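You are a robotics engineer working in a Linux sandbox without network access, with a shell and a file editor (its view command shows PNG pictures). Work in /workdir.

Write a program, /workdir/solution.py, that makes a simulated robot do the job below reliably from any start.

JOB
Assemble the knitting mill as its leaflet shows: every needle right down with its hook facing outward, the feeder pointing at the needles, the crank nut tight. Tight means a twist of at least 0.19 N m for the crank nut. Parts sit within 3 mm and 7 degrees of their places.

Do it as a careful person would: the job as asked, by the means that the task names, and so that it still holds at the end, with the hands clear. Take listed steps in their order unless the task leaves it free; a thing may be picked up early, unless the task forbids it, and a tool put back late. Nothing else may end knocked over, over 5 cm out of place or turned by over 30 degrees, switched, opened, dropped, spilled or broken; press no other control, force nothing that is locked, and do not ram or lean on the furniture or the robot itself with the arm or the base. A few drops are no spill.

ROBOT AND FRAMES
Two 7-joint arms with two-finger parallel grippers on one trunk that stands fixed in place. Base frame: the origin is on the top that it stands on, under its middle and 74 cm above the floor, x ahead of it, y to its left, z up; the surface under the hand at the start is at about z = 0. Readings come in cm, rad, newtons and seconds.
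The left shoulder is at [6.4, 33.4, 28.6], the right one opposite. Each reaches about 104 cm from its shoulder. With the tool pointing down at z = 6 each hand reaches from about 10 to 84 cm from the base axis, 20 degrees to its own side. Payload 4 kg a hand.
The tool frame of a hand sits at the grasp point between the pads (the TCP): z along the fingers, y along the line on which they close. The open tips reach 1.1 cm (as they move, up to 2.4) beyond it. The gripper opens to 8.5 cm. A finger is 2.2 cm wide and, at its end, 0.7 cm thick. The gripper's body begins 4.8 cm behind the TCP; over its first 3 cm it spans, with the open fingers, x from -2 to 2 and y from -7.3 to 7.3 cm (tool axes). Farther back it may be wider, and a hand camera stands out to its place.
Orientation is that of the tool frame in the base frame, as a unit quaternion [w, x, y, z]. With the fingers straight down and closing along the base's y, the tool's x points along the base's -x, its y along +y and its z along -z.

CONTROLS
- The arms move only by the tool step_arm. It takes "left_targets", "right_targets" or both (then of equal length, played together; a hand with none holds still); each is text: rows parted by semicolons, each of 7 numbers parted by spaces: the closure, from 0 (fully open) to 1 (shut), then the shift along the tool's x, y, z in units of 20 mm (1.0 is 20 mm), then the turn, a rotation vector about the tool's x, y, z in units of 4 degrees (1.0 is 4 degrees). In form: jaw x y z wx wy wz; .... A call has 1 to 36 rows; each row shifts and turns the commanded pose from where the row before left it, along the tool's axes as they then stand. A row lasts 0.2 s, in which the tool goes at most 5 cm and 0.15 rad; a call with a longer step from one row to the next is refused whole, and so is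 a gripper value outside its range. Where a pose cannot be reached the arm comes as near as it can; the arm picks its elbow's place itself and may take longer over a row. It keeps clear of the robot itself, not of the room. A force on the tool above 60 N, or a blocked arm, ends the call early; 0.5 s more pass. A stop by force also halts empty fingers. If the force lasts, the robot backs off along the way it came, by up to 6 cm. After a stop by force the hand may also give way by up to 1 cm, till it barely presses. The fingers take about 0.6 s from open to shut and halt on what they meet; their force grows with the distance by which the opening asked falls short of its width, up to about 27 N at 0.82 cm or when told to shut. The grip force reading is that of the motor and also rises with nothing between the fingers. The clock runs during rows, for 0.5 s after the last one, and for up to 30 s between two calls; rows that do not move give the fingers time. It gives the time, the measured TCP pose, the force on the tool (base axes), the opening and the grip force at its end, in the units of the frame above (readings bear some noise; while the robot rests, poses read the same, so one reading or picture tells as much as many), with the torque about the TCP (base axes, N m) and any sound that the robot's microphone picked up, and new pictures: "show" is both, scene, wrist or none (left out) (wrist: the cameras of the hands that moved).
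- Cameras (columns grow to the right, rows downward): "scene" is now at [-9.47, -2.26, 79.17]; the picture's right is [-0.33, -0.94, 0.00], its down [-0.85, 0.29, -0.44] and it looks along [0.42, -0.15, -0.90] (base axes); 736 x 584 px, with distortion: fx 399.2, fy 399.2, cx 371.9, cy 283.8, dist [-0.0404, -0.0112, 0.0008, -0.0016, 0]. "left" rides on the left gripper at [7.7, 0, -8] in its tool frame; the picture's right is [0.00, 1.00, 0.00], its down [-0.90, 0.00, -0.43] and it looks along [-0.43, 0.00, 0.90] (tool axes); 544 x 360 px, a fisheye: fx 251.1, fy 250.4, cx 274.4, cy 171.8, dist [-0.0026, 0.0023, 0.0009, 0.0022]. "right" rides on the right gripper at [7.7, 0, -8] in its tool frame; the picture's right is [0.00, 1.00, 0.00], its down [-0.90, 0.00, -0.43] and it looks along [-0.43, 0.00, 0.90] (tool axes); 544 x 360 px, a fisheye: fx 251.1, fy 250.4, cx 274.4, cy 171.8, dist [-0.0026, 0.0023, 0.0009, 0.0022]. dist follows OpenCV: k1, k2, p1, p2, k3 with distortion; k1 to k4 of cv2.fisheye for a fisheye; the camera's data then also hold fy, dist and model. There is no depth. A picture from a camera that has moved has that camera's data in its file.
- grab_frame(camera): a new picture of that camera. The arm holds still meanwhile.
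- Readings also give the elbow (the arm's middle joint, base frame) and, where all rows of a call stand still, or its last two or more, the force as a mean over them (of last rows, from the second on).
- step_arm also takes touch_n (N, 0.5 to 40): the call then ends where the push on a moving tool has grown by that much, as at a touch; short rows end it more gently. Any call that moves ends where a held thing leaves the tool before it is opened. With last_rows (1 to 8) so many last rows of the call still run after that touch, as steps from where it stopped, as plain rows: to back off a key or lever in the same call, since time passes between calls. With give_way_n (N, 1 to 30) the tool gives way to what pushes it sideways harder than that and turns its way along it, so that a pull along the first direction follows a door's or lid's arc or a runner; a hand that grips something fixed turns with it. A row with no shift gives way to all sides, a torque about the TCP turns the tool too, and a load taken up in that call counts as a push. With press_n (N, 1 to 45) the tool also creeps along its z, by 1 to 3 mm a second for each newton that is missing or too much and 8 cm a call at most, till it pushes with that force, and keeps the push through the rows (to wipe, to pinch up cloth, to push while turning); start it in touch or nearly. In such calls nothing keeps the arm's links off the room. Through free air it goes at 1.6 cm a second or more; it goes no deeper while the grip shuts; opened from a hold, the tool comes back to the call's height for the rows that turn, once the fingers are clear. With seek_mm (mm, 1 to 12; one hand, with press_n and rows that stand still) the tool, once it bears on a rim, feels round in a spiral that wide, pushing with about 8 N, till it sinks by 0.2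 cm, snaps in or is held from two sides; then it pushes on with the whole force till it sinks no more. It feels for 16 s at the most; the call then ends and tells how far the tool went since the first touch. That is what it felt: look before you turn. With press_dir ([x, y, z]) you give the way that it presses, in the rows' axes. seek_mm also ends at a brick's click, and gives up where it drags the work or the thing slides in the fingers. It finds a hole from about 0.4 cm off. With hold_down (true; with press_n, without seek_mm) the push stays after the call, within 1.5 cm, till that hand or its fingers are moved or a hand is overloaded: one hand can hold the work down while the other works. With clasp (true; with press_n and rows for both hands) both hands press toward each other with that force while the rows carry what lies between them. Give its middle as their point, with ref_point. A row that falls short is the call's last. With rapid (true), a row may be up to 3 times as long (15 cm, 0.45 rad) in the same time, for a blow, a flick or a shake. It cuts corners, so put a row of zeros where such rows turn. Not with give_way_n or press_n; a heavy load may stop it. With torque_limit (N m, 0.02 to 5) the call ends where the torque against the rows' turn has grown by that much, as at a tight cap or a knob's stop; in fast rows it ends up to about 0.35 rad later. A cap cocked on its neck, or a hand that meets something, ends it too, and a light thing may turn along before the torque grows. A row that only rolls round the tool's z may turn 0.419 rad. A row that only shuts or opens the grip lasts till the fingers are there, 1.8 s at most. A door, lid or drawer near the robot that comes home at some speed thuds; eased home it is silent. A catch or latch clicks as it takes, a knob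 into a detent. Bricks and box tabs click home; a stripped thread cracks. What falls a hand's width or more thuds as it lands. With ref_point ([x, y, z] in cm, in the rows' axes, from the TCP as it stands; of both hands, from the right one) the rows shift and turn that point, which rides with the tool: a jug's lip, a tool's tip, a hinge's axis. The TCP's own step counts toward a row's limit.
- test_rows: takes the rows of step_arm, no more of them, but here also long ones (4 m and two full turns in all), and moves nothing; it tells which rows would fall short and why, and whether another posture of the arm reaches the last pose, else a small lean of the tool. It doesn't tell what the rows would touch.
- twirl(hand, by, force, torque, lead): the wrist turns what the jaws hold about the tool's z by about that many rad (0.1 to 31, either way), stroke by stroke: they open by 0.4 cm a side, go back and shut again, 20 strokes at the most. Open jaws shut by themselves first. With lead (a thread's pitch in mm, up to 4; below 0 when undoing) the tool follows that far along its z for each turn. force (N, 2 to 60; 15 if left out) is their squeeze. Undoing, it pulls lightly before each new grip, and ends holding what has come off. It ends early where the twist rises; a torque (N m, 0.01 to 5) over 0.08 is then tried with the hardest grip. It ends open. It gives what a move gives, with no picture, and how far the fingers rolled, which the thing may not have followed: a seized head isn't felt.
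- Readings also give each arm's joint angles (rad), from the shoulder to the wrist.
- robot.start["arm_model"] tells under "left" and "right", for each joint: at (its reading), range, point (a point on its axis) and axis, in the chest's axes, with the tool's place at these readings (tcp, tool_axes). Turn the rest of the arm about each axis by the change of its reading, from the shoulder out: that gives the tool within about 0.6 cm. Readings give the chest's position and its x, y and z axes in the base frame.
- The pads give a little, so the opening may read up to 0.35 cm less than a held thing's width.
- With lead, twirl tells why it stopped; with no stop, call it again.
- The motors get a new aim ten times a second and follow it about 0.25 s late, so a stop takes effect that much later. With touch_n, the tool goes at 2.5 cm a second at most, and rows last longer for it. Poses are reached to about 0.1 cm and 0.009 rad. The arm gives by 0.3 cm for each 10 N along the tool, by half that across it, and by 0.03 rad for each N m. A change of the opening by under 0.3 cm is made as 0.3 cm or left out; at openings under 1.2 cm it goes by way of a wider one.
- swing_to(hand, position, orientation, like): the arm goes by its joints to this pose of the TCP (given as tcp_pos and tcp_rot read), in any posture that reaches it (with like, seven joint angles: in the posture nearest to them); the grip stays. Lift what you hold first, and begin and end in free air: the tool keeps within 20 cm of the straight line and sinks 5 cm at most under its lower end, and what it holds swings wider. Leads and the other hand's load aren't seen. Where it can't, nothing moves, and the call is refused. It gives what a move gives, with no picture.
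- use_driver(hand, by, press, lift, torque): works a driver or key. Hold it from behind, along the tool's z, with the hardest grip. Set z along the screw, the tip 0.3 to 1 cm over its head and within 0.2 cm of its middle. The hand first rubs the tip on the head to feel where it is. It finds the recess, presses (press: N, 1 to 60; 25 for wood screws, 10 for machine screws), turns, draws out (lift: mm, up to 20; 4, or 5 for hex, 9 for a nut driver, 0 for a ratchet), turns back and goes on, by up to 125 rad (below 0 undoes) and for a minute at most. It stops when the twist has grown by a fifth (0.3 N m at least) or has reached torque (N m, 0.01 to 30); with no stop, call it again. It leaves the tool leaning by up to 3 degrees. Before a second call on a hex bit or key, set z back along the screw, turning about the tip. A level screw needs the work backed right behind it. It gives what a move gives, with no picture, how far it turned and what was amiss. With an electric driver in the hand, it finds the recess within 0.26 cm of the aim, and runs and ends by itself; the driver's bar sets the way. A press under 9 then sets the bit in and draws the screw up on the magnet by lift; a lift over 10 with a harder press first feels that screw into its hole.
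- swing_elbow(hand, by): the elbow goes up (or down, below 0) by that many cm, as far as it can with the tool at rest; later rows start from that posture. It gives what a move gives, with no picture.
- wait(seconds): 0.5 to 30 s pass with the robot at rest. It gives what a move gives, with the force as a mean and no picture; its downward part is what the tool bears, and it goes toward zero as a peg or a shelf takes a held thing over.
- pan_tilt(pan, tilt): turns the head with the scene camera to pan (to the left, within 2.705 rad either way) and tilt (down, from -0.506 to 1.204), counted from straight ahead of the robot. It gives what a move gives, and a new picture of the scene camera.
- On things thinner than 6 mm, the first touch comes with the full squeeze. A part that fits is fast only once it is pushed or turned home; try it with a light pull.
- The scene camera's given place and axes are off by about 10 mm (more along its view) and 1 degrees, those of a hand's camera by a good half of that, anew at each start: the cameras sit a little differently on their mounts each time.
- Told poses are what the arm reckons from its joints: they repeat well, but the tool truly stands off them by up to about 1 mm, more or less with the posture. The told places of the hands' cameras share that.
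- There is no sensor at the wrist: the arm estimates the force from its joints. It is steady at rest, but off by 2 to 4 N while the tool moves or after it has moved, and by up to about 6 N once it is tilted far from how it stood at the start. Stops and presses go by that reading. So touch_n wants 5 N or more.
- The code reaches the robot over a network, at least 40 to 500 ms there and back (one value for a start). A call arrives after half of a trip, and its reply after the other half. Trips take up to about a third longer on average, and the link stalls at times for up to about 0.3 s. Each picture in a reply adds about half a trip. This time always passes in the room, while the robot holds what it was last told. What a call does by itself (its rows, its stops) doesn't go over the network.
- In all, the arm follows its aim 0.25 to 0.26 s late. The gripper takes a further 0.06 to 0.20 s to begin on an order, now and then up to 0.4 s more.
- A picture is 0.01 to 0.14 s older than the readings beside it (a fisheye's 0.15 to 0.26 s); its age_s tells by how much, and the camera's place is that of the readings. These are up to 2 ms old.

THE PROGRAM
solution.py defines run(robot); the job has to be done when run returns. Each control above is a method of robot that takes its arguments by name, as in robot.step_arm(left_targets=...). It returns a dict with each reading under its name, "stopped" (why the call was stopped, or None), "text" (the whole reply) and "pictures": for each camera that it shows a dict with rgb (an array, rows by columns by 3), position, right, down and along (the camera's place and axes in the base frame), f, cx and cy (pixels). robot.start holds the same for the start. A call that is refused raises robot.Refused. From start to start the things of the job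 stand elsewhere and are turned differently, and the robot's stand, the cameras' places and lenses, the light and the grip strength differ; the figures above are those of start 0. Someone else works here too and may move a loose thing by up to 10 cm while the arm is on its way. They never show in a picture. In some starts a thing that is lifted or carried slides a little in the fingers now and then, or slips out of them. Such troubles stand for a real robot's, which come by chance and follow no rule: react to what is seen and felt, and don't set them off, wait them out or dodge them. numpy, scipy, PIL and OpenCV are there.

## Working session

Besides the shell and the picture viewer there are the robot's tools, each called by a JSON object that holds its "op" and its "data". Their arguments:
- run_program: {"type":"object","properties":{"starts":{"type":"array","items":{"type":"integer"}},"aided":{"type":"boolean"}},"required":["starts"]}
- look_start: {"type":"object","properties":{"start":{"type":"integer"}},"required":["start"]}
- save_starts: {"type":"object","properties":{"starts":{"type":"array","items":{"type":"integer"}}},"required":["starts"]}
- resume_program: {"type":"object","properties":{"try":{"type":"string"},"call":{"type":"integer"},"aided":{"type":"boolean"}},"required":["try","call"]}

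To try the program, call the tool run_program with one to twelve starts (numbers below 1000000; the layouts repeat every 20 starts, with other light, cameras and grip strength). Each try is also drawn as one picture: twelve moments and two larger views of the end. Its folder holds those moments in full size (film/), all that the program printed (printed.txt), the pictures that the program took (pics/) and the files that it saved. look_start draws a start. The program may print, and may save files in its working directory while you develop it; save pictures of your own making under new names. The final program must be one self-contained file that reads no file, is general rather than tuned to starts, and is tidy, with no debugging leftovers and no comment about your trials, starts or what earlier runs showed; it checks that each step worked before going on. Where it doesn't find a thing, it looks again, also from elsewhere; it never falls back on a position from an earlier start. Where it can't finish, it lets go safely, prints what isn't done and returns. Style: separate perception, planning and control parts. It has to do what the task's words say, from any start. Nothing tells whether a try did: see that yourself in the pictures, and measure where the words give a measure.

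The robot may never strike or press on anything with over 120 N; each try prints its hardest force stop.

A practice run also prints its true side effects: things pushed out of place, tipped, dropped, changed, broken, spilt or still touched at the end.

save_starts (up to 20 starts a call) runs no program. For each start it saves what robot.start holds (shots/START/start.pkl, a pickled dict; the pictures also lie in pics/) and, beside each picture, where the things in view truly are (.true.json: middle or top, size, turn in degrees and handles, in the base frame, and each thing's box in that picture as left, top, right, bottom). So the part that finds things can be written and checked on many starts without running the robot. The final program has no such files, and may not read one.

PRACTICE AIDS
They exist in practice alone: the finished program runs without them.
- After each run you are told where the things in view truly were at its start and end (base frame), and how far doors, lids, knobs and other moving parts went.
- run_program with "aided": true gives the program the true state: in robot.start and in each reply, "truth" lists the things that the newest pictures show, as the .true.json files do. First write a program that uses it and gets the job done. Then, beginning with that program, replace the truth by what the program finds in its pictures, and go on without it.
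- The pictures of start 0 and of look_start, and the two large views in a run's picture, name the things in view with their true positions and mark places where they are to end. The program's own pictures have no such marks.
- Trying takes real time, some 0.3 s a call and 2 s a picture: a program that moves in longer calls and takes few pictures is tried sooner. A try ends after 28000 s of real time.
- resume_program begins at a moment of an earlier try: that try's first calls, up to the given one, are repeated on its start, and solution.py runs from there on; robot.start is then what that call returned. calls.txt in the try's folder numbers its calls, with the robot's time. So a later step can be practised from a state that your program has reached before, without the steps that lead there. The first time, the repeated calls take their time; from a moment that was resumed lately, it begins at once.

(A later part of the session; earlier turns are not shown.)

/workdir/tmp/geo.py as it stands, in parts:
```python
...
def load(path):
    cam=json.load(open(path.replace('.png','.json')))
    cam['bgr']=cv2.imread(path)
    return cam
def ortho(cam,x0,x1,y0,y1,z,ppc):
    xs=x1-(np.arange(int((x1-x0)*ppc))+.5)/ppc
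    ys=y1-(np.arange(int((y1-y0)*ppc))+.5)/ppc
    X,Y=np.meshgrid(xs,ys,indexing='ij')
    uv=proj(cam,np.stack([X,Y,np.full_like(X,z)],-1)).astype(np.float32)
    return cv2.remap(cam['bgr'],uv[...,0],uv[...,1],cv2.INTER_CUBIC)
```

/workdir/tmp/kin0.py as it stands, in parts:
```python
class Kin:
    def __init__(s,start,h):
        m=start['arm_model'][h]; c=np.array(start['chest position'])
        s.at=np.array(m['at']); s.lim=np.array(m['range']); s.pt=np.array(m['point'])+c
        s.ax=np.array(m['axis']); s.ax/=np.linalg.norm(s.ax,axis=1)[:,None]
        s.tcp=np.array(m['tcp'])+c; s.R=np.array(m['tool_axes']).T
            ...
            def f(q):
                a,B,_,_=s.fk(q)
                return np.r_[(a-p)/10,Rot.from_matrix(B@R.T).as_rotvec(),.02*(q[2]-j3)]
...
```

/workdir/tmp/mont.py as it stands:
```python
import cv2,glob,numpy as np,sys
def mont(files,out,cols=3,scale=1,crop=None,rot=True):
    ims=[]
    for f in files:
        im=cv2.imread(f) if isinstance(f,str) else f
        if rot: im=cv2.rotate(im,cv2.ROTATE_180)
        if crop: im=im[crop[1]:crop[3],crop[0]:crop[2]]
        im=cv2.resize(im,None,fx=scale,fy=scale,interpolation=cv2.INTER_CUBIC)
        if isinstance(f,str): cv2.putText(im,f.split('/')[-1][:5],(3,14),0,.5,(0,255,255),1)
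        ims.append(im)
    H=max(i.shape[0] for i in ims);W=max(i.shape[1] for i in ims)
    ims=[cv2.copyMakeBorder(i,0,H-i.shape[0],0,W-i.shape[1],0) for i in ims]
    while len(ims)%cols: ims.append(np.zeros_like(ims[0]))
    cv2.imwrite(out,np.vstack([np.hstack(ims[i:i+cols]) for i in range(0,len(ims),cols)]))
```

```bash
cd /workdir; ls runs; cut -c1-170 runs/004_start2/printed.txt | head -40
```

```text
002_start2
003_start2
004_start2
left t 4.8 to [30. 45. 30.] err [-0.01  0.06 -0.06] [-0.11 -0.11  0.23] F [1.4, 1.0, 1.5] op 8.51 J [-1.794, 0.546, -1.918, 1.93, 0.515, 1.433, 2.885]
right t 6.8 to [ 30. -45.  30.] err [-0.07  0.01  0.02] [ 0.11 -0.34  0.11] F [-0.9, -0.5, 0.8] op 8.51 J [0.721, -0.216, 1.002, 1.983, 0.187, 1.278, -2.925]
swing [ 0.87  0.29 -0.    1.71 -0.    1.14  2.27] 8.46027179352142e-28 14.7 [0.88, 0.288, 0.017, 1.709, -0.009, 1.15, 2.283] [32.05, 2.01, 25.02] None
left t 16.4 to [32.  2. 13.] err [-0.04  0.   -0.02] [ 0.11 -0.23 -0.11] F [-2.8, -0.4, 0.4] op 8.51 J [0.885, 0.454, 0.017, 1.915, -0.005, 0.773, 2.276]
left t 18.7 to [32.  2. 13.] err [ 0.09 -0.03  0.04] [-0.17 -0.19  0.28] F [-1.0, -0.1, 0.9] op 8.51 J [1.031, 0.454, 0.223, 1.922, -0.138, 0.777, 1.62]
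left t 21.0 to [32.  2. 13.] err [ 0.01  0.03 -0.12] [-0.16  0.    0.  ] F [-1.8, 0.0, 0.7] op 8.51 J [1.182, 0.473, 0.433, 1.929, -0.274, 0.796, 0.974]
left t 23.3 to [32.  2. 13.] err [-0.01  0.02  0.02] [ 0.    0.   -0.03] F [-1.9, -0.3, 1.4] op 8.51 J [1.328, 0.506, 0.644, 1.929, -0.403, 0.838, 0.318]
left t 25.7 to [32.  2. 13.] err [ 0.01 -0.03  0.1 ] [ 0.    0.   -0.23] F [-2.5, 1.1, 2.0] op 8.51 J [1.468, 0.562, 0.862, 1.93, -0.543, 0.899, -0.325]
left t 28.0 to [32.  2. 13.] err [-0.06  0.02  0.02] [0.36 0.03 0.13] F [-0.3, 0.7, 0.3] op 8.51 J [1.583, 0.651, 1.072, 1.934, -0.686, 0.986, -0.974]
left t 30.3 to [32.  2. 13.] err [ 0.07 -0.03 -0.04] [-0.24 -0.08 -0.08] F [0.6, 0.5, 0.4] op 8.51 J [1.658, 0.752, 1.257, 1.944, -0.829, 1.089, -1.611]
left t 31.8 to [32.  2. 21.] err [-0.04  0.07  0.05] [-0.08  0.24 -0.32] F [-0.5, -0.5, 2.6] op 8.51 J [1.738, 0.644, 1.389, 1.817, -0.67, 1.271, -1.726]
left t 34.3 to [32.  2. 21.] err [ 0.12 -0.05 -0.08] [-0.22  0.29  0.36] F [0.2, 2.3, 1.6] op 8.51 J [1.634, 0.504, 1.126, 1.813, -0.504, 1.148, -0.974]
left t 36.8 to [32.  2. 21.] err [-0.02 -0.04  0.08] [ 0.23 -0.04 -0.19] F [-1.1, -1.1, 0.6] op 8.51 J [1.513, 0.419, 0.89, 1.808, -0.36, 1.089, -0.178]
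left t 39.3 to [32.  2. 21.] err [-0.02  0.03 -0.02] [ 0.14 -0.39 -0.02] F [-1.3, 0.2, 0.3] op 8.51 J [1.354, 0.365, 0.646, 1.812, -0.244, 1.044, 0.642]
left t 41.8 to [32.  2. 21.] err [-0.01 -0.03 -0.04] [-0.05  0.1   0.  ] F [-1.8, -1.2, 0.8] op 8.51 J [1.19, 0.342, 0.428, 1.801, -0.164, 1.033, 1.499]
left t 44.3 to [32.  2. 21.] err [-0.02  0.04  0.04] [ 0.    0.   -0.11] F [-1.4, -0.1, 0.4] op 8.51 J [1.04, 0.328, 0.223, 1.798, -0.084, 1.025, 2.36]
left t 46.2 to [31. -5.  9.] err [ 0.03 -0.11  0.02] [0.11 0.   0.11] F [-1.2, 0.4, 1.3] op 8.51 J [1.11, 0.614, 0.182, 1.784, -0.15, 0.757, 2.288]
left t 47.5 to [ 29. -10.   9.] err [ 0.05  0.04 -0.05] [ 0.11 -0.11  0.11] F [-2.1, 0.9, 0.3] op 8.51 J [1.187, 0.668, 0.171, 1.67, -0.141, 0.815, 2.185]
left t 51.0 to [27. -5.  7.] err [ 0.23 -1.57  0.91] [-2.11 -1.14 -2.51] F [2.1, -23.6, 8.7] op 8.56 J [1.466, 0.653, 0.578, 1.873, -0.529, 0.726, 1.023]
left grip 0.3 5.91 0.0 [0.7, -0.3, -0.3]
left grip 0.5 4.23 0.2 [0.7, -0.3, -0.5]
left grip 0.7 2.53 0.1 [0.5, -0.4, -0.2]
left grip 0.8 1.73 0.1 [0.6, -0.4, -0.4]
left grip 0.9 0.85 0.0 [0.6, -0.3, -0.4]
left grip 1 0.0 16.6 [0.7, -0.5, -0.4]
left grip 0 8.44 0.1 [-6.6, -1.3, -0.9]
left t 63.7 to [30. -5. 25.] err [0.33 0.06 0.24] [-0.24 -0.4   0.33] F [-2.5, -0.5, -0.9] op 8.51 J [1.487, 0.436, 0.73, 1.58, -0.309, 1.239, 0.871]
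swing [-0.47 -0.07  0.    1.95 -0.    1.26  2.04] 1.5147382193390173e-25 69.7 [-0.375, -0.08, 0.089, 1.96, 0.005, 1.257, 2.032] [30.0, 45.0, 29.98] None
swing [ 0.93  0.35 -0.    1.61  0.    1.18  2.21] 2.526309279167314e-28 85.4 [0.909, 0.354, -0.03, 1.611, 0.014, 1.176, 2.196] [31.99, 2.0, 25.04] None
right t 87.1 to [32.  2. 13.] err [-0.05  0.02 -0.04] [ 0.23  0.   -0.11] F [-0.3, 0.1, -0.3] op 8.51 J [0.911, 0.51, -0.024, 1.812, 0.012, 0.819, 2.199]
right t 89.4 to [32.  2. 13.] err [ 0.03  0.02 -0.02] [0.07 0.47 0.23] F [-1.3, -0.9, 0.4] op 8.51 J [1.052, 0.513, 0.185, 1.808, -0.133, 0.838, 1.559]
right t 91.7 to [32.  2. 13.] err [ 0.01 -0.07  0.01] [-0.24 -0.08  0.16] F [0.2, -0.5, 0.8] op 8.51 J [1.208, 0.525, 0.4, 1.819, -0.257, 0.852, 0.887]
right t 94.0 to [32.  2. 13.] err [-0.09  0.07  0.02] [-0.02 -0.26 -0.08] F [-1.1, -0.3, 0.4] op 8.51 J [1.353, 0.557, 0.611, 1.829, -0.401, 0.878, 0.232]
right t 96.3 to [32.  2. 13.] err [ 0.11 -0.02  0.01] [ 0.23  0.11 -0.  ] F [-1.5, -0.5, 1.2] op 8.51 J [1.468, 0.611, 0.815, 1.829, -0.548, 0.941, -0.407]
right t 98.7 to [32.  2. 13.] err [-0.06  0.02  0.01] [-0.04 -0.11 -0.39] F [-0.4, -0.7, 0.6] op 8.51 J [1.587, 0.689, 1.023, 1.834, -0.688, 1.021, -1.072]
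right t 100.9 to [32.  2. 13.] err [-0.02  0.03  0.05] [-0.16 -0.    0.4 ] F [-0.4, -0.1, 0.4] op 8.51 J [1.662, 0.787, 1.206, 1.834, -0.819, 1.129, -1.721]
right t 102.5 to [32.  2. 21.] err [ 0.07 -0.09  0.01] [ 0.08 -0.08 -0.16] F [-0.4, -1.3, 0.6] op 8.51 J [1.721, 0.682, 1.319, 1.719, -0.688, 1.295, -1.826]
right t 105.0 to [32.  2. 21.] err [ 0.03 -0.03 -0.03] [-0.07  0.14  0.36] F [-0.5, -0.4, 0.5] op 8.51 J [1.627, 0.564, 1.079, 1.712, -0.532, 1.196, -1.026]
right t 107.5 to [32.  2. 21.] err [ 0.01 -0.01 -0.01] [ 0.24 -0.08 -0.17] F [-0.1, -0.2, 0.4] op 8.51 J [1.489, 0.475, 0.822, 1.714, -0.384, 1.121, -0.241]
right t 110.0 to [32.  2. 21.] err [-0.06 -0.04  0.01] [ 0.    0.   -0.23] F [-0.5, 0.1, -0.1] op 8.51 J [1.337, 0.426, 0.578, 1.707, -0.257, 1.084, 0.574]
```

```bash
cd /workdir
python3 -c "
import sys; sys.path.insert(0,'tmp')
from mont import *
fs=sorted(glob.glob('runs/004_start2/pics/*right.png'))[1:]
print(len(fs),[f[-13:-10] for f in fs])
fl=sorted(glob.glob('runs/004_start2/pics/*left.png'))[1:]
print([f[-12:-9] for f in fl])
mont([fs[i] for i in (-9,-7,-5,-4,-3,-2,-1)]+[fl[15],fl[20]],'tmp/a.png',3,1.2,(60,0,484,360))
"
```

```text
32 ['066', '068', '071', '073', '075', '078', '080', '082', '085', '087', '089', '092', '094', '096', '098', '101', '104', '106', '108', '110', '112', '115', '117', '124', '126', '128', '131', '133', '135', '137', '139', '142']
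['007', '009', '012', '014', '016', '019', '021', '023', '026', '028', '031', '033', '036', '038', '040', '043', '045', '047', '049', '052', '054', '056', '058']
```

View /workdir/tmp/a.png

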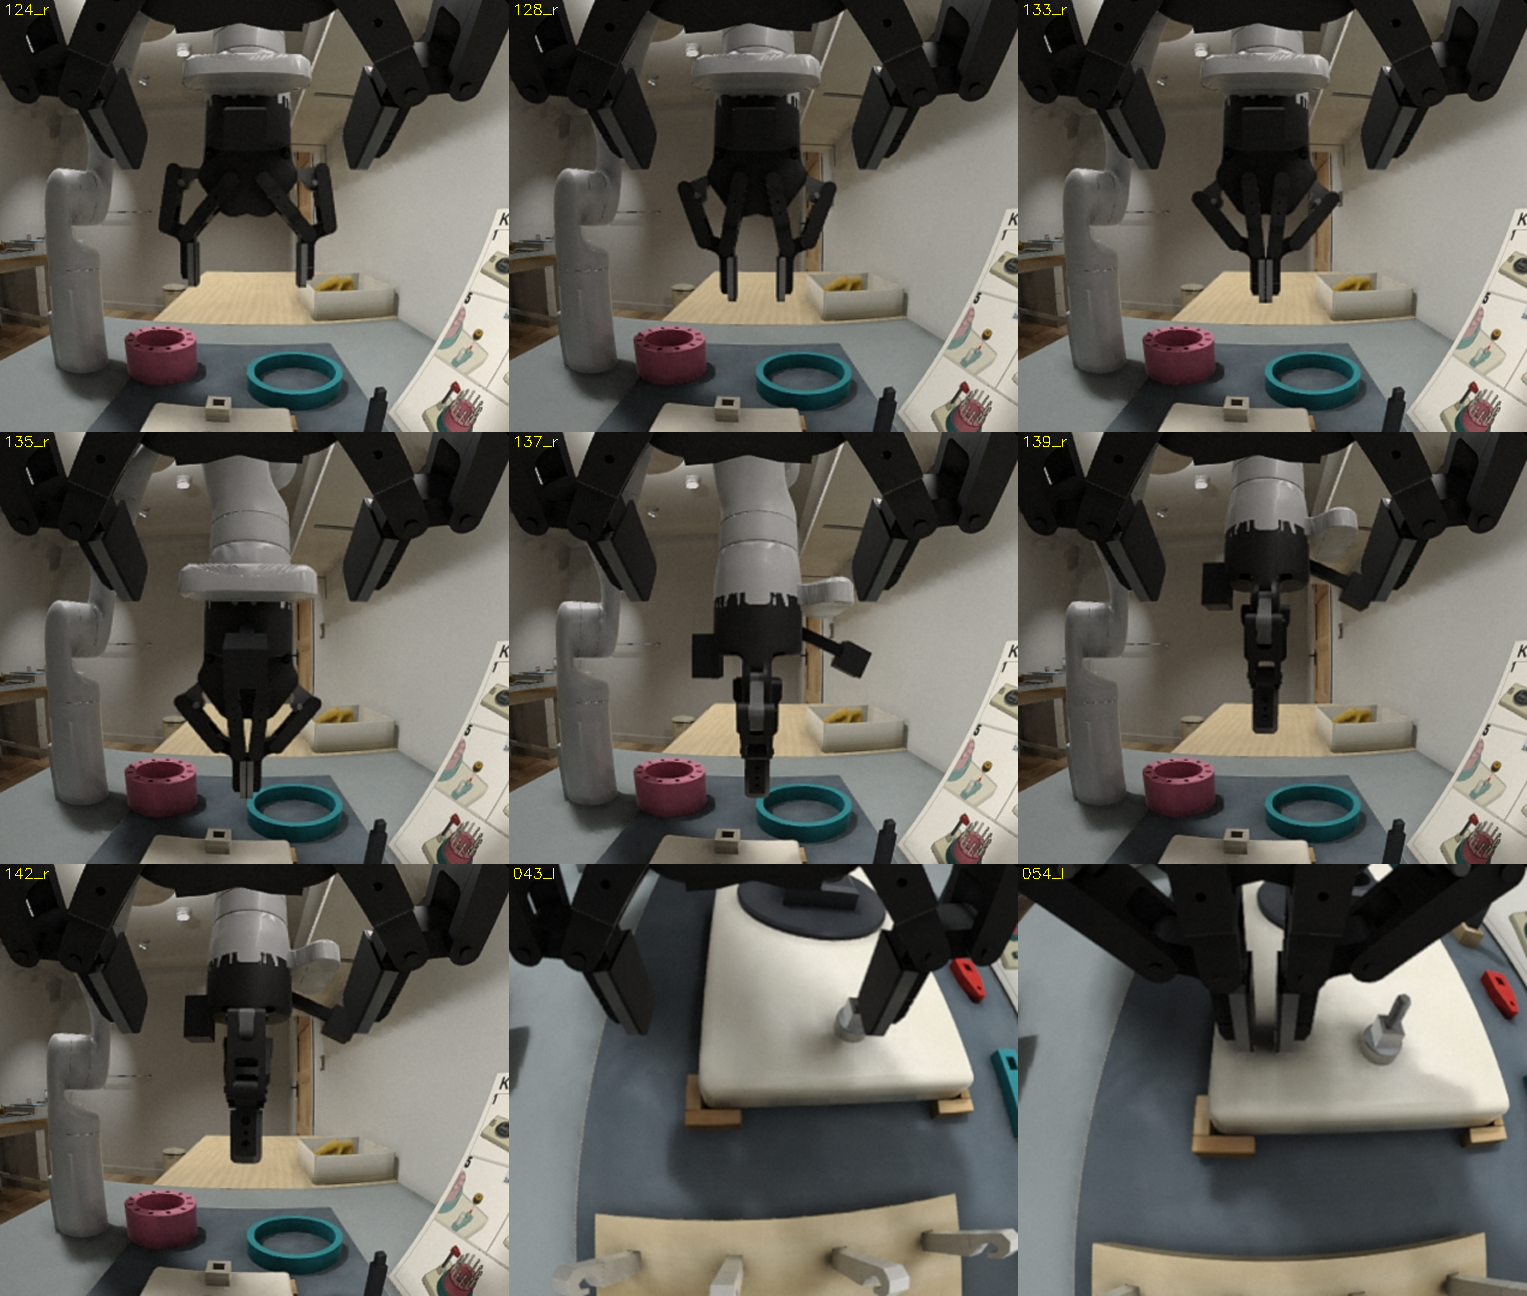

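```bash
cd /workdir; mkdir -p src; cat > src/a_geometry.py <<'EOF'
import cv2
import numpy as np
from scipy.optimize import least_squares
from scipy.spatial.transform import Rotation

# ======================================================================================
# Geometry. Lengths are in cm, angles in degrees, poses are 4 x 4 matrices.
# ======================================================================================

UP = np.array([0.0, 0.0, 1.0])


def pose(position=(0, 0, 0), yaw=0.0):
    c, s = np.cos(np.radians(yaw)), np.sin(np.radians(yaw))
    x, y, z = position
    return np.array([[c, -s, 0, x], [s, c, 0, y], [0, 0, 1, z], [0, 0, 0, 1.0]])


def shift(x=0.0, y=0.0, z=0.0):
    return pose((x, y, z))


def twist(step):
    """The pose given by a shift (three numbers) and a rotation vector (three more)."""
    result = np.eye(4)
    result[:3, :3] = cv2.Rodrigues(np.radians(np.asarray(step[3:6], float)))[0]
    result[:3, 3] = step[:3]
    return result


def turn(x=0.0, y=0.0, z=0.0):
    return twist([0, 0, 0, x, y, z])


def untwist(frame):
    return np.r_[frame[:3, 3], np.degrees(Rotation.from_matrix(frame[:3, :3]).as_rotvec())]


def inverse(frame):
    result = np.eye(4)
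    result[:3, :3] = frame[:3, :3].T
    result[:3, 3] = -frame[:3, :3].T @ frame[:3, 3]
    return result


def apply(frame, points):
    return np.asarray(points, float) @ frame[:3, :3].T + frame[:3, 3]


def yaw_of(frame):
    return np.degrees(np.arctan2(frame[1, 0] - frame[0, 1], frame[0, 0] + frame[1, 1]))


def tilt_of(frame):
    return np.degrees(np.arccos(np.clip(frame[2, 2], -1, 1)))


def wrap(angle, period=360.0):
    return (angle + period / 2) % period - period / 2


def unit(vectors):
    vectors = np.asarray(vectors, float)
    return vectors / np.maximum(np.linalg.norm(vectors, axis=-1, keepdims=True), 1e-12)


def distance(a, b):
    return float(np.linalg.norm(a[:3, 3] - b[:3, 3]))


def angle_between(a, b):
    return float(np.linalg.norm(untwist(inverse(a) @ b)[3:]))


class Circle:
    def __init__(self, radius, centre=(0, 0)):
        self.radius, self.centre = radius, np.array(centre, float)

    def depth(self, xy):
        """How far points lie inside the outline."""
        return self.radius - np.linalg.norm(xy - self.centre, axis=-1)

    def samples(self, spacing):
        """Points on the outline and their outward normals."""
        count = max(12, int(round(2 * np.pi * self.radius / spacing / 4)) * 4)
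        angles = (np.arange(count) + 0.5) * 2 * np.pi / count
        normals = np.c_[np.cos(angles), np.sin(angles)]
        return self.centre + self.radius * normals, normals

    def flanks(self, eye):
        """Where the outline's wall ends as seen from an eye, and the outward normals there."""
        away = eye[:2] - self.centre
        span = np.arccos(min(1.0, self.radius / max(np.linalg.norm(away), 1e-6)))
        angles = np.arctan2(away[1], away[0]) + np.array([-span, span])
        normals = np.c_[np.cos(angles), np.sin(angles)]
        return self.centre + self.radius * normals, normals


class Polygon:
    """A convex outline, counterclockwise."""

    def __init__(self, corners):
        self.corners = np.array(corners, float)
        self.sides = np.roll(self.corners, -1, 0) - self.corners
        self.normals = unit(self.sides[:, ::-1] * [1, -1])
        self.offsets = (self.normals * self.corners).sum(1)
        self.centre = self.corners.mean(0)
        self.radius = np.linalg.norm(self.corners - self.centre, axis=1).max()

    def depth(self, xy):
        return (self.offsets - xy @ self.normals.T).min(-1)

    def samples(self, spacing):
        points, normals = [], []
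        for corner, side, normal in zip(self.corners, self.sides, self.normals):
            length = np.linalg.norm(side)
            spare = min(0.3, 0.17 / length)
            along = np.linspace(spare, 1 - spare, max(2, int(round(length / spacing))))
            points.append(corner + along[:, None] * side)
            normals.append(np.tile(normal, (len(along), 1)))
        return np.vstack(points), np.vstack(normals)

    def flanks(self, eye):
        facing = self.normals @ eye[:2] > self.offsets
        ends = facing != np.roll(facing, 1)
        return self.corners[ends], unit(self.normals + np.roll(self.normals, 1, 0))[ends]


def rectangle(length, width, centre=(0, 0), yaw=0.0):
    corners = np.array([[-1, -1], [1, -1], [1, 1], [-1, 1]]) * [length / 2, width / 2]
    return Polygon(corners @ pose(yaw=yaw)[:2, :2].T + centre)


class Prism:
    """An outline drawn up from one height to another, with holes right through."""

    def __init__(self, outline, bottom, top, holes=()):
        self.outline, self.bottom, self.top, self.holes = outline, bottom, top, holes

    def depth(self, points):
        """How far points lie inside; outside it is negative and no more than the true gap."""
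        depth = np.minimum(points[..., 2] - self.bottom, self.top - points[..., 2])
        depth = np.minimum(depth, self.outline.depth(points[..., :2]))
        for hole in self.holes:
            depth = np.minimum(depth, -hole.depth(points[..., :2]))
        return depth

    def hides(self, points, eye, margin):
        """Whether the lines of sight from the points to the eye pass through it."""
        sight = eye - points
        slope = np.where(np.abs(sight[:, 2]) < 1e-9, 1e-9, sight[:, 2])
        levels = np.array([[self.bottom - margin], [self.top + margin]])
        slab = np.sort((levels - points[:, 2]) / slope, axis=0)
        flat = np.maximum((sight[:, :2] ** 2).sum(1), 1e-9)
        offset = self.outline.centre - points[:, :2]
        nearest = (offset * sight[:, :2]).sum(1) / flat
        chord = nearest ** 2 - ((offset ** 2).sum(1) - (self.outline.radius + 0.3) ** 2) / flat
        half = np.sqrt(np.maximum(chord, 0))
        first = np.maximum(np.maximum(slab[0], nearest - half), 0)
        last = np.minimum(np.minimum(slab[1], nearest + half), 1)
        crossing = first < last
        hidden = np.zeros(len(points), bool)
        if crossing.any():
            steps = np.linspace(first[crossing], last[crossing], 18)[1:-1, :, None]
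            trail = points[crossing] + steps * sight[crossing]
            hidden[crossing] = (self.depth(trail) > -margin).any(0)
        return hidden

    def surface(self, spacing):
        """Points on its outer wall."""
        xy = self.outline.samples(spacing)[0]
        levels = np.linspace(self.bottom, self.top, 2 + int((self.top - self.bottom) / spacing))
        return np.vstack([np.c_[xy, np.full(len(xy), z)] for z in levels])
EOF
cat > tmp/meas.py <<'EOF'
# offline bundle adjustment of part dimensions
import sys,glob,json
exec(open('/workdir/src/a_geometry.py').read())
np.set_printoptions(precision=3,suppress=True,linewidth=150)
GAMMA=1.0
class V:
    def __init__(s,f):
        c=json.load(open(f.replace('.png','.json'))); s.c=c; s.f=f
        s.bgr=cv2.imread(f); s.set_gamma(GAMMA)
        T=np.eye(4); T[:3,:3]=np.array([c['right'],c['down'],c['along']]).T; T[:3,3]=c['position']
        u,_,vt=np.linalg.svd(T[:3,:3]); T[:3,:3]=u@vt
        s.T=T; s.k=c['dist']
    def set_gamma(s,g): s.im=((s.bgr[...,::-1]/255.)**g*255).astype(np.float32)
    def px(s,Pc,intr=(0,0,0,0,0)):
        x,y,z=Pc.T; r=np.hypot(x,y); th=np.arctan2(r,z); t2=th*th; k=s.k
        td=th*(1+t2*(k[0]+intr[4]+t2*(k[1]+t2*(k[2]+t2*k[3])))); q=td/np.maximum(r,1e-9)
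        return np.c_[(s.c['f']+intr[0])*x*q+s.c['cx']+intr[2],(s.c['fy']+intr[1])*y*q+s.c['cy']+intr[3]]
def rim(o,z,sp=.25,hole=False,which='all',sense=1):
    return ('rim',o,z,sp,hole,which,sense)
def flank(o,z0,z1,sense=0): return ('flank',o,z0,z1,sense)
NS={}
def edges(spec,eye,key):
    P=[];T=[];N=[];K=[];S=[]
    for j,e in enumerate(spec):
        if e[0]=='rim':
            _,o,z,sp,hole,which,sense=e
            if isinstance(o,Circle):
                n=NS.setdefault((key,j),max(12,int(2*np.pi*o.radius/sp))); a=np.arange(n)*2*np.pi/n
                nn=np.c_[np.cos(a),np.sin(a)]; xy=o.centre+o.radius*nn
            else:
                cnt=NS.setdefault((key,j),[max(2,int(round(np.linalg.norm(d)/sp))) for d in o.sides])
                xy=np.vstack([c+np.linspace(min(.3,.17/np.linalg.norm(d)),1-min(.3,.17/np.linalg.norm(d)),m)[:,None]*d for c,d,m in zip(o.corners,o.sides,cnt)])
                nn=np.repeat(o.normals,cnt,0)
            if hole: nn=-nn
            fac=((eye[:2]-xy)*nn).sum(1)/np.linalg.norm(eye-np.c_[xy,np.full(len(xy),z)],axis=1)
            keep={'all':fac>-9,'near':fac>.15,'far':fac<-.03}[which]
            P.append(np.c_[xy,np.full(len(xy),z)]);T.append(np.c_[-nn[:,1],nn[:,0],0*fac]);N.append(np.c_[nn,0*fac]);K.append(keep);S.append(np.full(len(xy),sense))
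        else:
            _,o,z0,z1,sense=e
            xy,nn=o.flanks(eye); ok=len(xy)==2
            if not ok: xy,nn=np.zeros((2,2)),np.eye(2)
            m=NS.setdefault((key,j),max(2,int((z1-z0)/.2)))
            for a,b in zip(xy,nn):
                P.append(np.c_[np.tile(a,(m,1)),np.linspace(z0+.15,z1-.15,m)]);T.append(np.tile(UP,(m,1)));N.append(np.tile([*b,0],(m,1)));K.append(np.full(m,ok));S.append(np.full(m,sense))
    return map(np.concatenate,(P,T,N,K,S))
def find(v,uv,n,S,rng):
    st=np.arange(-rng-1.5,rng+1.51,.25); t=n[:,::-1]*[1,-1]
    prof=0
    for a in (-.7,.7):
        q=(uv[:,None]+st[None,:,None]*n[:,None]+a*t[:,None]).astype(np.float32)
        prof=prof+cv2.remap(v.im,q[...,0],q[...,1],cv2.INTER_CUBIC)/2
    from scipy.ndimage import gaussian_filter1d
    g=gaussian_filter1d(prof,2.4,axis=1,order=1,mode='nearest')*4
    m=np.linalg.norm(g,axis=2); l=-g.sum(2)*S[:,None]
    m=np.where((S[:,None]==0)|(l>0),m,0)
    pk=np.zeros_like(m); pk[:,1:-1]=m[:,1:-1]*((m[:,1:-1]>=m[:,2:])&(m[:,1:-1]>m[:,:-2]))
    pk*=np.exp(-.5*(st/rng)**2)*(np.abs(st)<=rng)
    i=np.clip(pk.argmax(1),1,len(st)-2); r=np.arange(len(i))
    a,b,c=m[r,i-1],m[r,i],m[r,i+1]
    off=st[i]+.25*.5*(a-c)/np.minimum(a-2*b+c,-1e-6)
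    return off,(pk.max(1)>0)&(b>4)
FING=[Prism(rectangle(2.9,1.8,(0,s*4.9)),-2.5,1.4) for s in (1,-1)]+[Prism(rectangle(4.4,16),-9,-2)]
CAM=np.eye(4); CAM[:3,:3]=np.array([[0,1,0],[-.9026,0,-.4305],[-.4305,0,.9026]]).T; CAM[:3,3]=[7.7,0,-8]
def solve(views,model,p0,fixed=(),rngs=(8,5,3,2,1.5,1.5),per_view=None,verbose=True,out=None):
    """model(p)->list of (pose,spec,prisms); p includes he0..he5"""
    p=dict(p0); names=[k for k in p if k not in fixed]
    dv=np.zeros((len(views),6))
    def cam(v,i,p,dv): return twist(np.r_[dv[i,:3],0,0,0])@v.T@twist([p[f'he{j}'] for j in range(6)])@twist(np.r_[0,0,0,dv[i,3:]])
    intr=lambda p:[p.get(k,0) for k in ('df','dfy','dcx','dcy','dk')]
    for rng in rngs:
        M=[]
        parts=model(p)
        for i,v in enumerate(views):
            C=cam(v,i,p,dv); Ci=inverse(C); tool=C@inverse(CAM)
            for j,(X,spec,_) in enumerate(parts):
                eye=apply(inverse(X),C[:3,3]); P,T,N,K,S=edges(spec,eye,(model.__name__,j))
                W=apply(X,P); Pc=apply(Ci,W); uv=v.px(Pc,intr(p))
                K=K&(uv[:,0]>12)&(uv[:,0]<532)&(uv[:,1]>8)&(uv[:,1]<352)&(np.hypot(uv[:,0]-274,uv[:,1]-172)<235)
                for Y,_,pr in parts+[(tool,0,FING)]:
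                    for q in pr: K&=~q.hides(apply(inverse(Y),W),apply(inverse(Y),C[:3,3]),-.03)
                if K.sum()<3: continue
                t=unit(v.px(apply(Ci@X,P+.01*T),intr(p))-uv); n=t[:,::-1]*[1,-1]
                n*=np.sign(((v.px(apply(Ci@X,P+.01*N),intr(p))-uv)*n).sum(1))[:,None]
                idx=np.flatnonzero(K); off,ok=find(v,uv[K],n[K],S[K],rng)
                idx=idx[ok]; M.append((i,j,idx,uv[idx]+off[ok,None]*n[idx],n[idx],S[idx],eye))
        def res(x,split=False):
            q=dict(p); q.update(zip(names,x[:len(names)])); d=x[len(names):].reshape(-1,6) if per_view else dv
            parts=model(q); R=[]
            for i,j,idx,m,n,S,eye in M:
                X,spec,_=parts[j]; P=next(edges(spec,eye,(model.__name__,j)))[idx]
                R.append(((views[i].px(apply(inverse(cam(views[i],i,q,d))@X,P),intr(q))-m)*n).sum(1)+q.get('bias',0)*S)
            return R if split else np.concatenate(R)
        x=np.array([p[k] for k in names]+(list(dv.ravel()) if per_view else []),float)
        r=res(x); J=np.zeros((len(r),len(x)))
        for k in range(len(names)):
            y=x.copy(); y[k]+=1e-4; J[:,k]=(res(y)-r)/1e-4
        vi=np.concatenate([np.full(len(m[2]),m[0]) for m in M])
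        if per_view:
            for k in range(6):
                y=x.copy(); y[len(names)+k::6]+=1e-4; J[np.arange(len(r)),len(names)+vi*6+k]=(res(y)-r)/1e-4
        pri=np.r_[np.full(len(names),1e-2),np.tile(.6/np.array(per_view),len(views)) if per_view else []]
        x0=x.copy(); x0[len(names):]=0; dx=0*x
        for it in range(15):
            e=r+J@dx; w=1/(1+(e/(rng/5))**2)
            H=J.T@(J*w[:,None])+np.diag(pri**2)
            dx=-np.linalg.solve(H,J.T@(w*r)+pri**2*(x-x0))
        x=x+dx; r=res(x); p.update(zip(names,x[:len(names)]))
        if per_view: dv=x[len(names):].reshape(-1,6)
    sd=np.sqrt(np.diag(np.linalg.inv(H)))*.6
    if verbose:
        print('n',len(r),'mad',1.48*np.median(np.abs(r)).round(3),' '.join(f'{k}={p[k]:.3f}({s:.3f})' for k,s in zip(names,sd)))
        if per_view and verbose>1: print(dv)
    if out:
        ims=[]
        for i,v in enumerate(views):
            mm=[m for m in M if m[0]==i]
            if not mm: continue
            a=np.vstack([m[3] for m in mm]); 
            if len(a)<5: continue
            lo=np.maximum(a.min(0)-12,0).astype(int); hi=(a.max(0)+12).astype(int); z=380/max(hi-lo)
            im=cv2.resize(v.bgr[lo[1]:hi[1],lo[0]:hi[0]],None,fx=z,fy=z,interpolation=cv2.INTER_CUBIC)
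            for m,rr in zip(M,res(x,True)):
                if m[0]==i:
                    for u,e in zip(m[3]+rr[:,None]*m[4],rr): cv2.circle(im,tuple(((u-lo+.5)*z).astype(int)),1,(0,255,0) if abs(e)<.5 else (0,0,255),-1)
            ims.append(im)
        sys.path.insert(0,'/workdir/tmp'); from mont import mont
        mont(ims[:8],out,4)
    return p
EOF
cat > tmp/m1.py <<'EOF'
exec(open('/workdir/tmp/meas.py').read())
def base(p):
    disc=Circle(p['rd']); sock=rectangle(p['si'],p['si'],(p['sx'],p['sy']))
    out=rectangle(p['bl'],p['bw'],(p['bx'],p['by']))
    hub=Prism(rectangle(5.7,5.7),p['zd'],p['zd']+1.6)
    return [(pose((p['x'],p['y'],0),p['yaw']),[rim(disc,p['zd'],which='far',sense=-1),rim(disc,p['zb'],which='near',sense=-1),rim(sock,p['zs'],.15,hole=True)],[hub,Prism(rectangle(2.3,2.3,(p['sx'],p['sy'])),2,p['zs']-.1)])]
p0=dict(x=31.5,y=4.6,yaw=0,rd=5.7,zd=3.6,zb=3.3,sx=0,sy=9.3,si=1.3,zs=5,bl=15,bw=28,bx=0,by=0,**{f'he{j}':0. for j in range(6)})
if __name__=='__main__':
    from geo import *
    c=load('runs/004_start2/pics/007_left.png'); d=load('runs/004_start2/pics/016_left.png')
    o=[ortho(k,22,42,-16,18,3.3,22) for k in (c,d)]
    cv2.imwrite('tmp/a.png',np.vstack(o))
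EOF
PYTHONPATH=tmp python3 tmp/m1.py
```

```text
Traceback (most recent call last):
  File "/workdir/tmp/m1.py", line 1, in <module>
    exec(open('/workdir/tmp/meas.py').read())
    ~~~~^^^^^^^^^^^^^^^^^^^^^^^^^^^^^^^^^^^^^
  File "<string>", line 3, in <module>
  File "<string>", line 1, in <module>
ModuleNotFoundError: No module named 'cv2'
```

View /workdir/tmp/a.png

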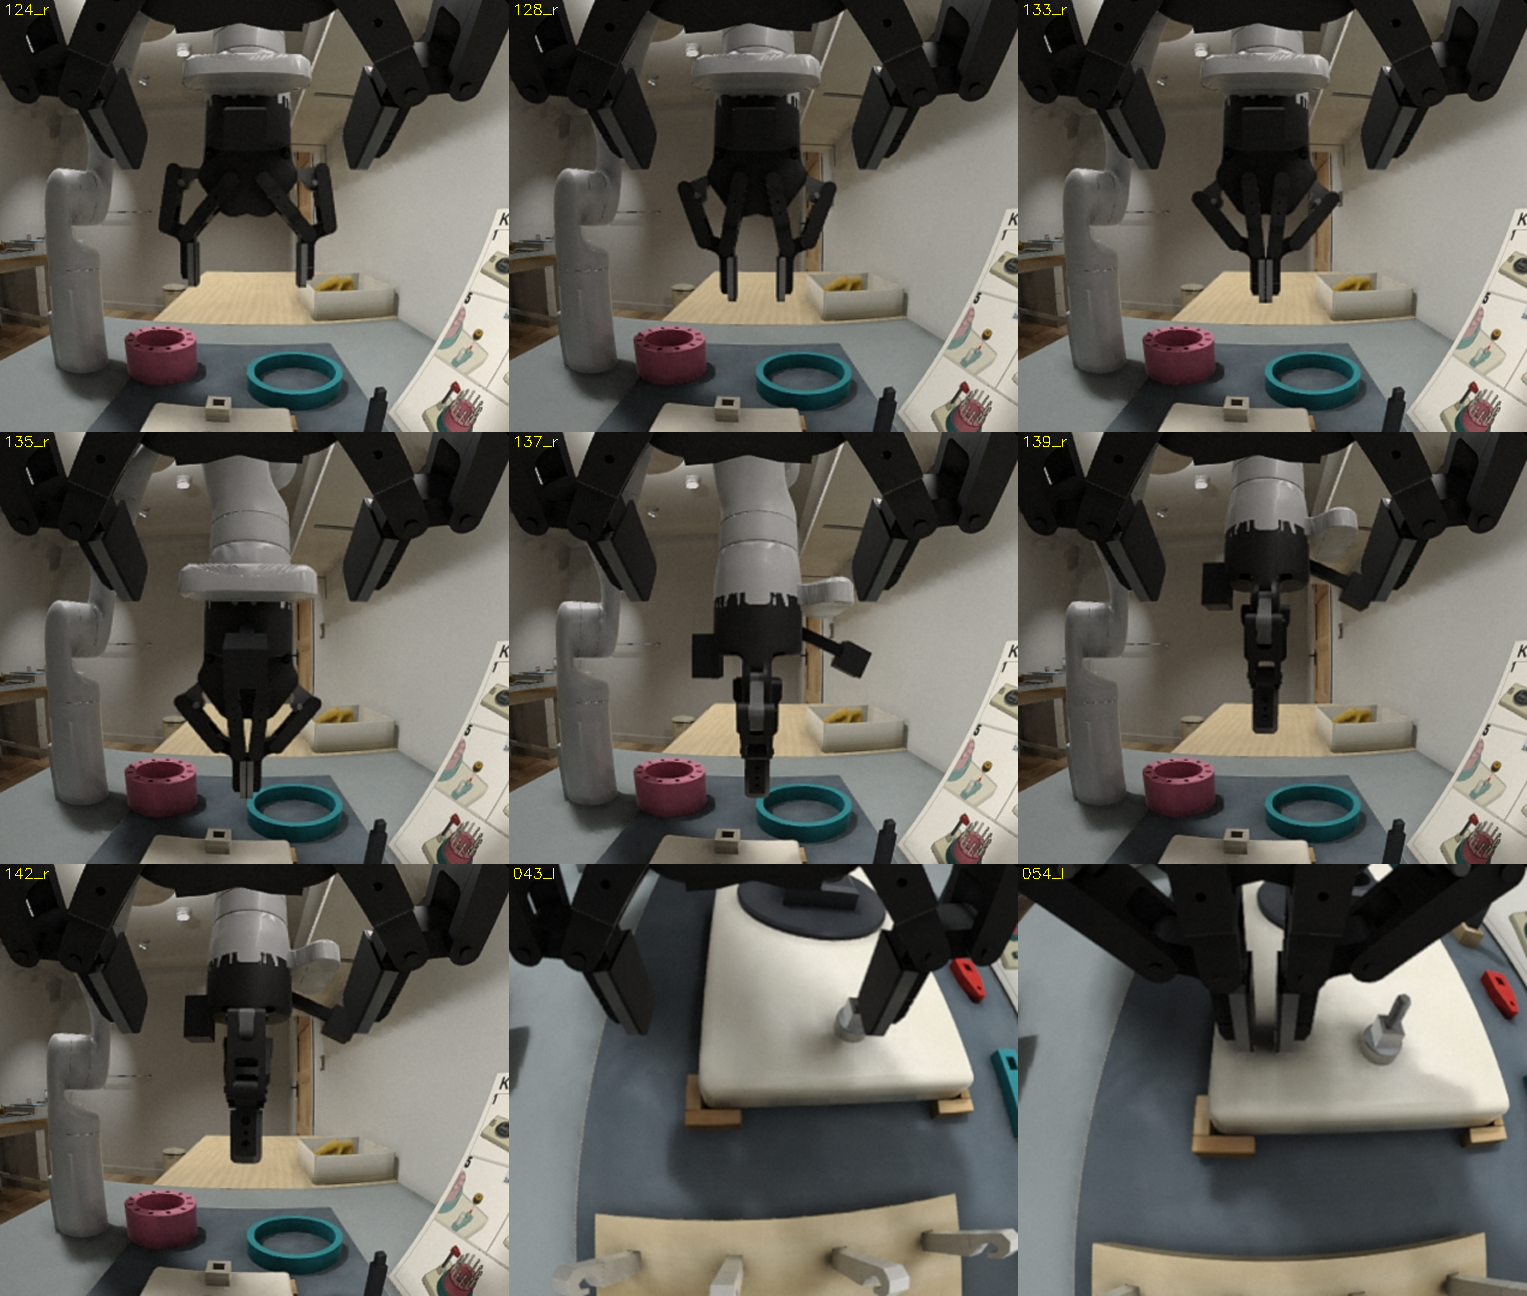

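```bash
cd /workdir; python3 tmp/m1.py && echo ok
```

```text
ok
```

View /workdir/tmp/a.png

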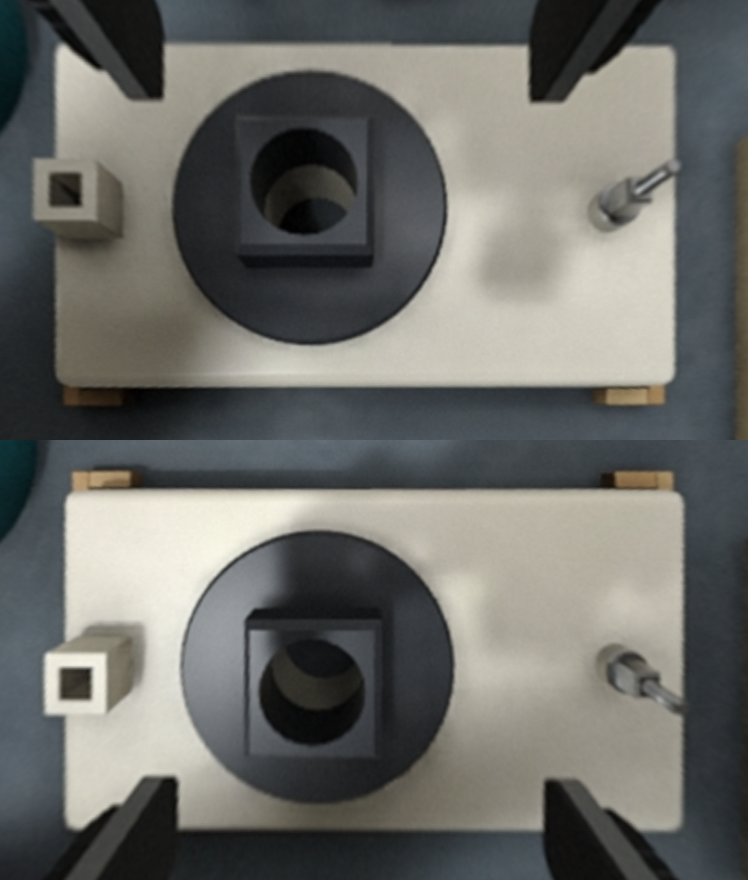

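```bash
cd /workdir; cat > tmp/m1.py <<'EOF'
exec(open('/workdir/tmp/meas.py').read())
def base0(p):
    disc=Circle(p['rd']); sock=rectangle(p['si'],p['si'],(p['sx'],p['sy']))
    hub=Prism(rectangle(5.2,5.2),p['zd'],p['zd']+1.5)
    return [(pose((p['x'],p['y'],0),p['yaw']),[rim(disc,p['zd'],which='far',sense=-1),rim(disc,p['zd']-.3,which='near',sense=-1),rim(sock,p['zs'],.15,hole=True)],[hub,Prism(rectangle(2.3,2.3,(p['sx'],p['sy'])),2,p['zs']-.1)])]
def base(p):
    disc=Circle(p['rd']); sock=rectangle(p['si'],p['si'],(0,p['sy'])); so=rectangle(p['so'],p['so'],(0,p['sy']))
    hub=Prism(rectangle(p['hub'],p['hub']),p['zd'],p['zh'])
    sq=rectangle(p['sq'],p['sq'],(0,p['cy'])); stud=Circle(p['rs'],(0,p['cy'])); col=Circle(p['rc'],(0,p['cy']))
    out=rectangle(p['bl'],p['bw'],(0,p['by']))
    return [(pose((p['x'],p['y'],0),p['yaw']),[rim(disc,p['zd'],which='far',sense=-1),rim(disc,p['zb'],which='near',sense=-1),rim(sock,p['zs'],.15,hole=True),
       rim(so,p['zs'],.2,sense=0),rim(hub.outline,p['zh'],which='near'),rim(Circle(p['bore']),p['zh'],hole=True),
       flank(stud,p['zq']+.1,p['zq']+1.3,0),rim(sq,p['zq'],.15,sense=0),flank(sq,p['zc'],p['zq']),rim(col,p['zc'],.15,which='far',sense=0),rim(col,p['zb'],.15,which='near',sense=0),
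       rim(out,p['zo'],.8,which='far',sense=1)],
       [hub,Prism(so,2,p['zs']-.01),Prism(sq,p['zc'],p['zq']),Prism(stud,p['zq'],p['zq']+1.6)])]
HE={f'he{j}':0. for j in range(6)}
if __name__=='__main__':
  R={}
  for h,y in (('left',3.7),('right',3.7+2.3)):
    fs=sorted(glob.glob(f'runs/004_start2/pics/*{h}.png'))[1:16]
    views=[V(f) for f in fs]
    p=solve(views,base0,dict(x=32.1,y=y,yaw=0,rd=5.8,zd=4.1,sx=0,sy=9.5,si=1.3,zs=6,**HE),fixed=('sx','si','yaw','sy','zs'),rngs=(20,14,8,8,5))
    p=solve(views,base0,p,fixed=('sx','si'),rngs=(8,5,3,2))
    zd=p['zd']
    p.update(zb=zd-.3,so=2.4,hub=5.2,zh=zd+1.6,bore=2.1,sq=1.0,cy=-13.5,rs=.3,rc=.8,zc=zd+.5,zq=zd+1.5,bl=15,bw=27,by=-2.5,zo=zd-.5,bias=0)
    p=solve(views,base,p,fixed=('sx','bias'),rngs=(6,5,4,3,2,2))
    p=solve(views,base,p,fixed=('sx',),rngs=(2,2,1.5,1.5),per_view=[.05,.05,.05,.05,.05,.05],verbose=2,out=f'tmp/{h}.png')
    R[h]=p
  json.dump(R,open('tmp/cal2.json','w'))
EOF
time python3 tmp/m1.py
```

```text
n 1960 mad 0.33892 x=32.121(0.003) y=3.605(0.003) rd=5.776(0.003) zd=4.903(0.011) he0=-0.051(0.010) he1=0.139(0.012) he2=-0.235(0.011) he3=-0.275(0.028) he4=-0.382(0.026) he5=0.234(0.027)
n 1966 mad 0.26936 x=32.113(0.003) y=3.603(0.003) yaw=-0.109(0.062) rd=5.754(0.004) zd=4.863(0.540) sy=9.178(0.010) zs=6.280(0.539) he0=-0.094(0.012) he1=0.208(0.233) he2=-0.121(0.490) he3=-0.074(0.034) he4=-0.246(0.033) he5=0.081(0.047)
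n 5122 mad 0.296 x=32.108(0.002) y=3.598(0.002) yaw=-0.082(0.041) rd=5.746(0.004) zd=5.286(0.352) sy=9.161(0.006) si=1.240(0.007) zs=6.716(0.351) he0=-0.101(0.008) he1=0.408(0.152) he2=-0.483(0.319) he3=-0.019(0.018) he4=-0.225(0.023) he5=0.020(0.035) zb=4.960(0.352) so=2.377(0.006) hub=5.367(0.008) zh=7.313(0.352) bore=1.956(0.002) sq=0.423(0.009) cy=-13.031(0.008) rs=0.000(0.007) rc=0.586(0.009) zc=5.886(0.353) zq=7.555(0.352) bl=14.910(0.011) bw=27.069(0.017) by=-2.386(0.005) zo=4.551(0.352)
n 5024 mad 0.19684000000000001 x=32.102(0.019) y=3.591(0.016) yaw=-0.085(0.249) rd=5.763(0.016) zd=4.414(3.713) sy=9.174(0.024) si=1.269(0.014) zs=5.832(3.713) he0=-0.092(0.038) he1=0.018(1.601) he2=0.299(3.358) he3=-0.054(0.041) he4=-0.242(0.110) he5=0.037(0.224) zb=4.091(3.713) so=2.378(0.009) hub=5.346(0.017) zh=6.439(3.714) bore=1.969(0.008) sq=0.380(0.009) cy=-13.054(0.033) rs=0.000(0.010) rc=0.580(0.009) zc=4.969(3.713) zq=6.923(3.714) bl=14.884(0.040) bw=27.035(0.069) by=-2.378(0.008) zo=3.683(3.713) bias=0.149(0.066)
[[ 0.033  0.011 -0.037 -0.001 -0.001 -0.028]
 [ 0.008 -0.017  0.008  0.002 -0.013 -0.022]
 [ 0.006 -0.005 -0.014  0.028  0.014 -0.016]
 [ 0.021 -0.02   0.018 -0.011  0.033  0.02 ]
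 [-0.01  -0.012  0.012  0.002  0.013 -0.011]
 [-0.001 -0.011 -0.009 -0.024 -0.002  0.002]
 [-0.03  -0.004  0.014 -0.01  -0.003 -0.035]
 [ 0.002  0.002  0.034  0.011 -0.002 -0.006]
 [-0.01   0.031 -0.012 -0.025 -0.03   0.031]
 [-0.006 -0.     0.01  -0.033  0.011  0.029]
 [-0.012 -0.015  0.012  0.021  0.013  0.039]
 [ 0.003  0.004 -0.017 -0.001 -0.014  0.042]
 [-0.004  0.022 -0.008  0.015  0.003 -0.008]
 [-0.012 -0.008 -0.011  0.021 -0.016 -0.026]
 [ 0.011  0.02  -0.     0.004 -0.007 -0.011]]
n 1953 mad 0.37296 x=32.016(0.005) y=7.436(0.004) rd=5.804(0.003) zd=4.843(0.011) he0=-0.326(0.011) he1=-0.007(0.011) he2=-0.811(0.011) he3=-0.248(0.025) he4=0.160(0.028) he5=-0.126(0.032)
n 1954 mad 0.29156 x=32.022(0.008) y=7.430(0.004) yaw=-0.147(0.074) rd=5.787(0.004) zd=-0.629(0.528) sy=9.215(0.012) zs=0.785(0.529) he0=-0.354(0.015) he1=-2.300(0.225) he2=4.192(0.477) he3=-0.112(0.028) he4=0.227(0.040) he5=-0.073(0.062)
n 5060 mad 0.3626 x=32.021(0.005) y=7.413(0.003) yaw=-0.035(0.050) rd=5.762(0.004) zd=-0.580(0.343) sy=9.188(0.008) si=1.258(0.008) zs=0.805(0.342) he0=-0.343(0.009) he1=-2.277(0.145) he2=4.232(0.309) he3=-0.080(0.018) he4=0.210(0.026) he5=-0.126(0.044) zb=-0.958(0.341) so=2.370(0.008) hub=5.349(0.010) zh=1.430(0.342) bore=1.968(0.002) sq=0.983(0.008) cy=-13.135(0.007) rs=-0.000(0.005) rc=0.657(0.008) zc=-0.137(0.345) zq=1.281(0.343) bl=14.914(0.012) bw=27.119(0.020) by=-2.363(0.006) zo=-1.346(0.345)
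n 4993 mad 0.18944 x=32.006(0.032) y=7.398(0.022) yaw=0.045(0.254) rd=5.765(0.016) zd=2.363(3.504) sy=9.172(0.024) si=1.271(0.014) zs=3.772(3.505) he0=-0.303(0.040) he1=-0.966(1.506) he2=1.575(3.164) he3=0.010(0.040) he4=0.139(0.112) he5=-0.227(0.229) zb=2.023(3.504) so=2.368(0.009) hub=5.348(0.018) zh=4.384(3.504) bore=1.971(0.007) sq=0.994(0.009) cy=-13.119(0.033) rs=0.000(0.007) rc=0.597(0.009) zc=2.909(3.505) zq=4.131(3.504) bl=14.914(0.040) bw=27.117(0.070) by=-2.373(0.009) zo=1.594(3.505) bias=0.046(0.061)
[[-0.002 -0.027  0.034  0.023 -0.014  0.007]
 [-0.045  0.016 -0.077  0.014 -0.001  0.009]
 [-0.017 -0.028 -0.02  -0.008 -0.008  0.001]
 [ 0.014  0.033 -0.019  0.007 -0.043  0.05 ]
 [-0.013 -0.014  0.012 -0.004  0.003 -0.   ]
 [ 0.043 -0.008  0.001  0.012  0.008  0.039]
 [ 0.014  0.079  0.05  -0.015  0.021 -0.026]
 [ 0.011 -0.026  0.044  0.016 -0.009  0.017]
 [ 0.007 -0.017  0.013 -0.004  0.018  0.011]
 [-0.011 -0.047 -0.002 -0.016  0.018  0.01 ]
 [ 0.007 -0.015  0.006 -0.009  0.01  -0.014]
 [-0.004 -0.006 -0.01  -0.018  0.012 -0.029]
 [-0.021  0.006  0.001 -0.012  0.003 -0.022]
 [ 0.018  0.023 -0.034  0.014 -0.017 -0.033]
 [-0.001  0.03   0.003 -0.     0.    -0.022]]
real	0m17.270s
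user	0m19.753s
sys	0m0.124s
```

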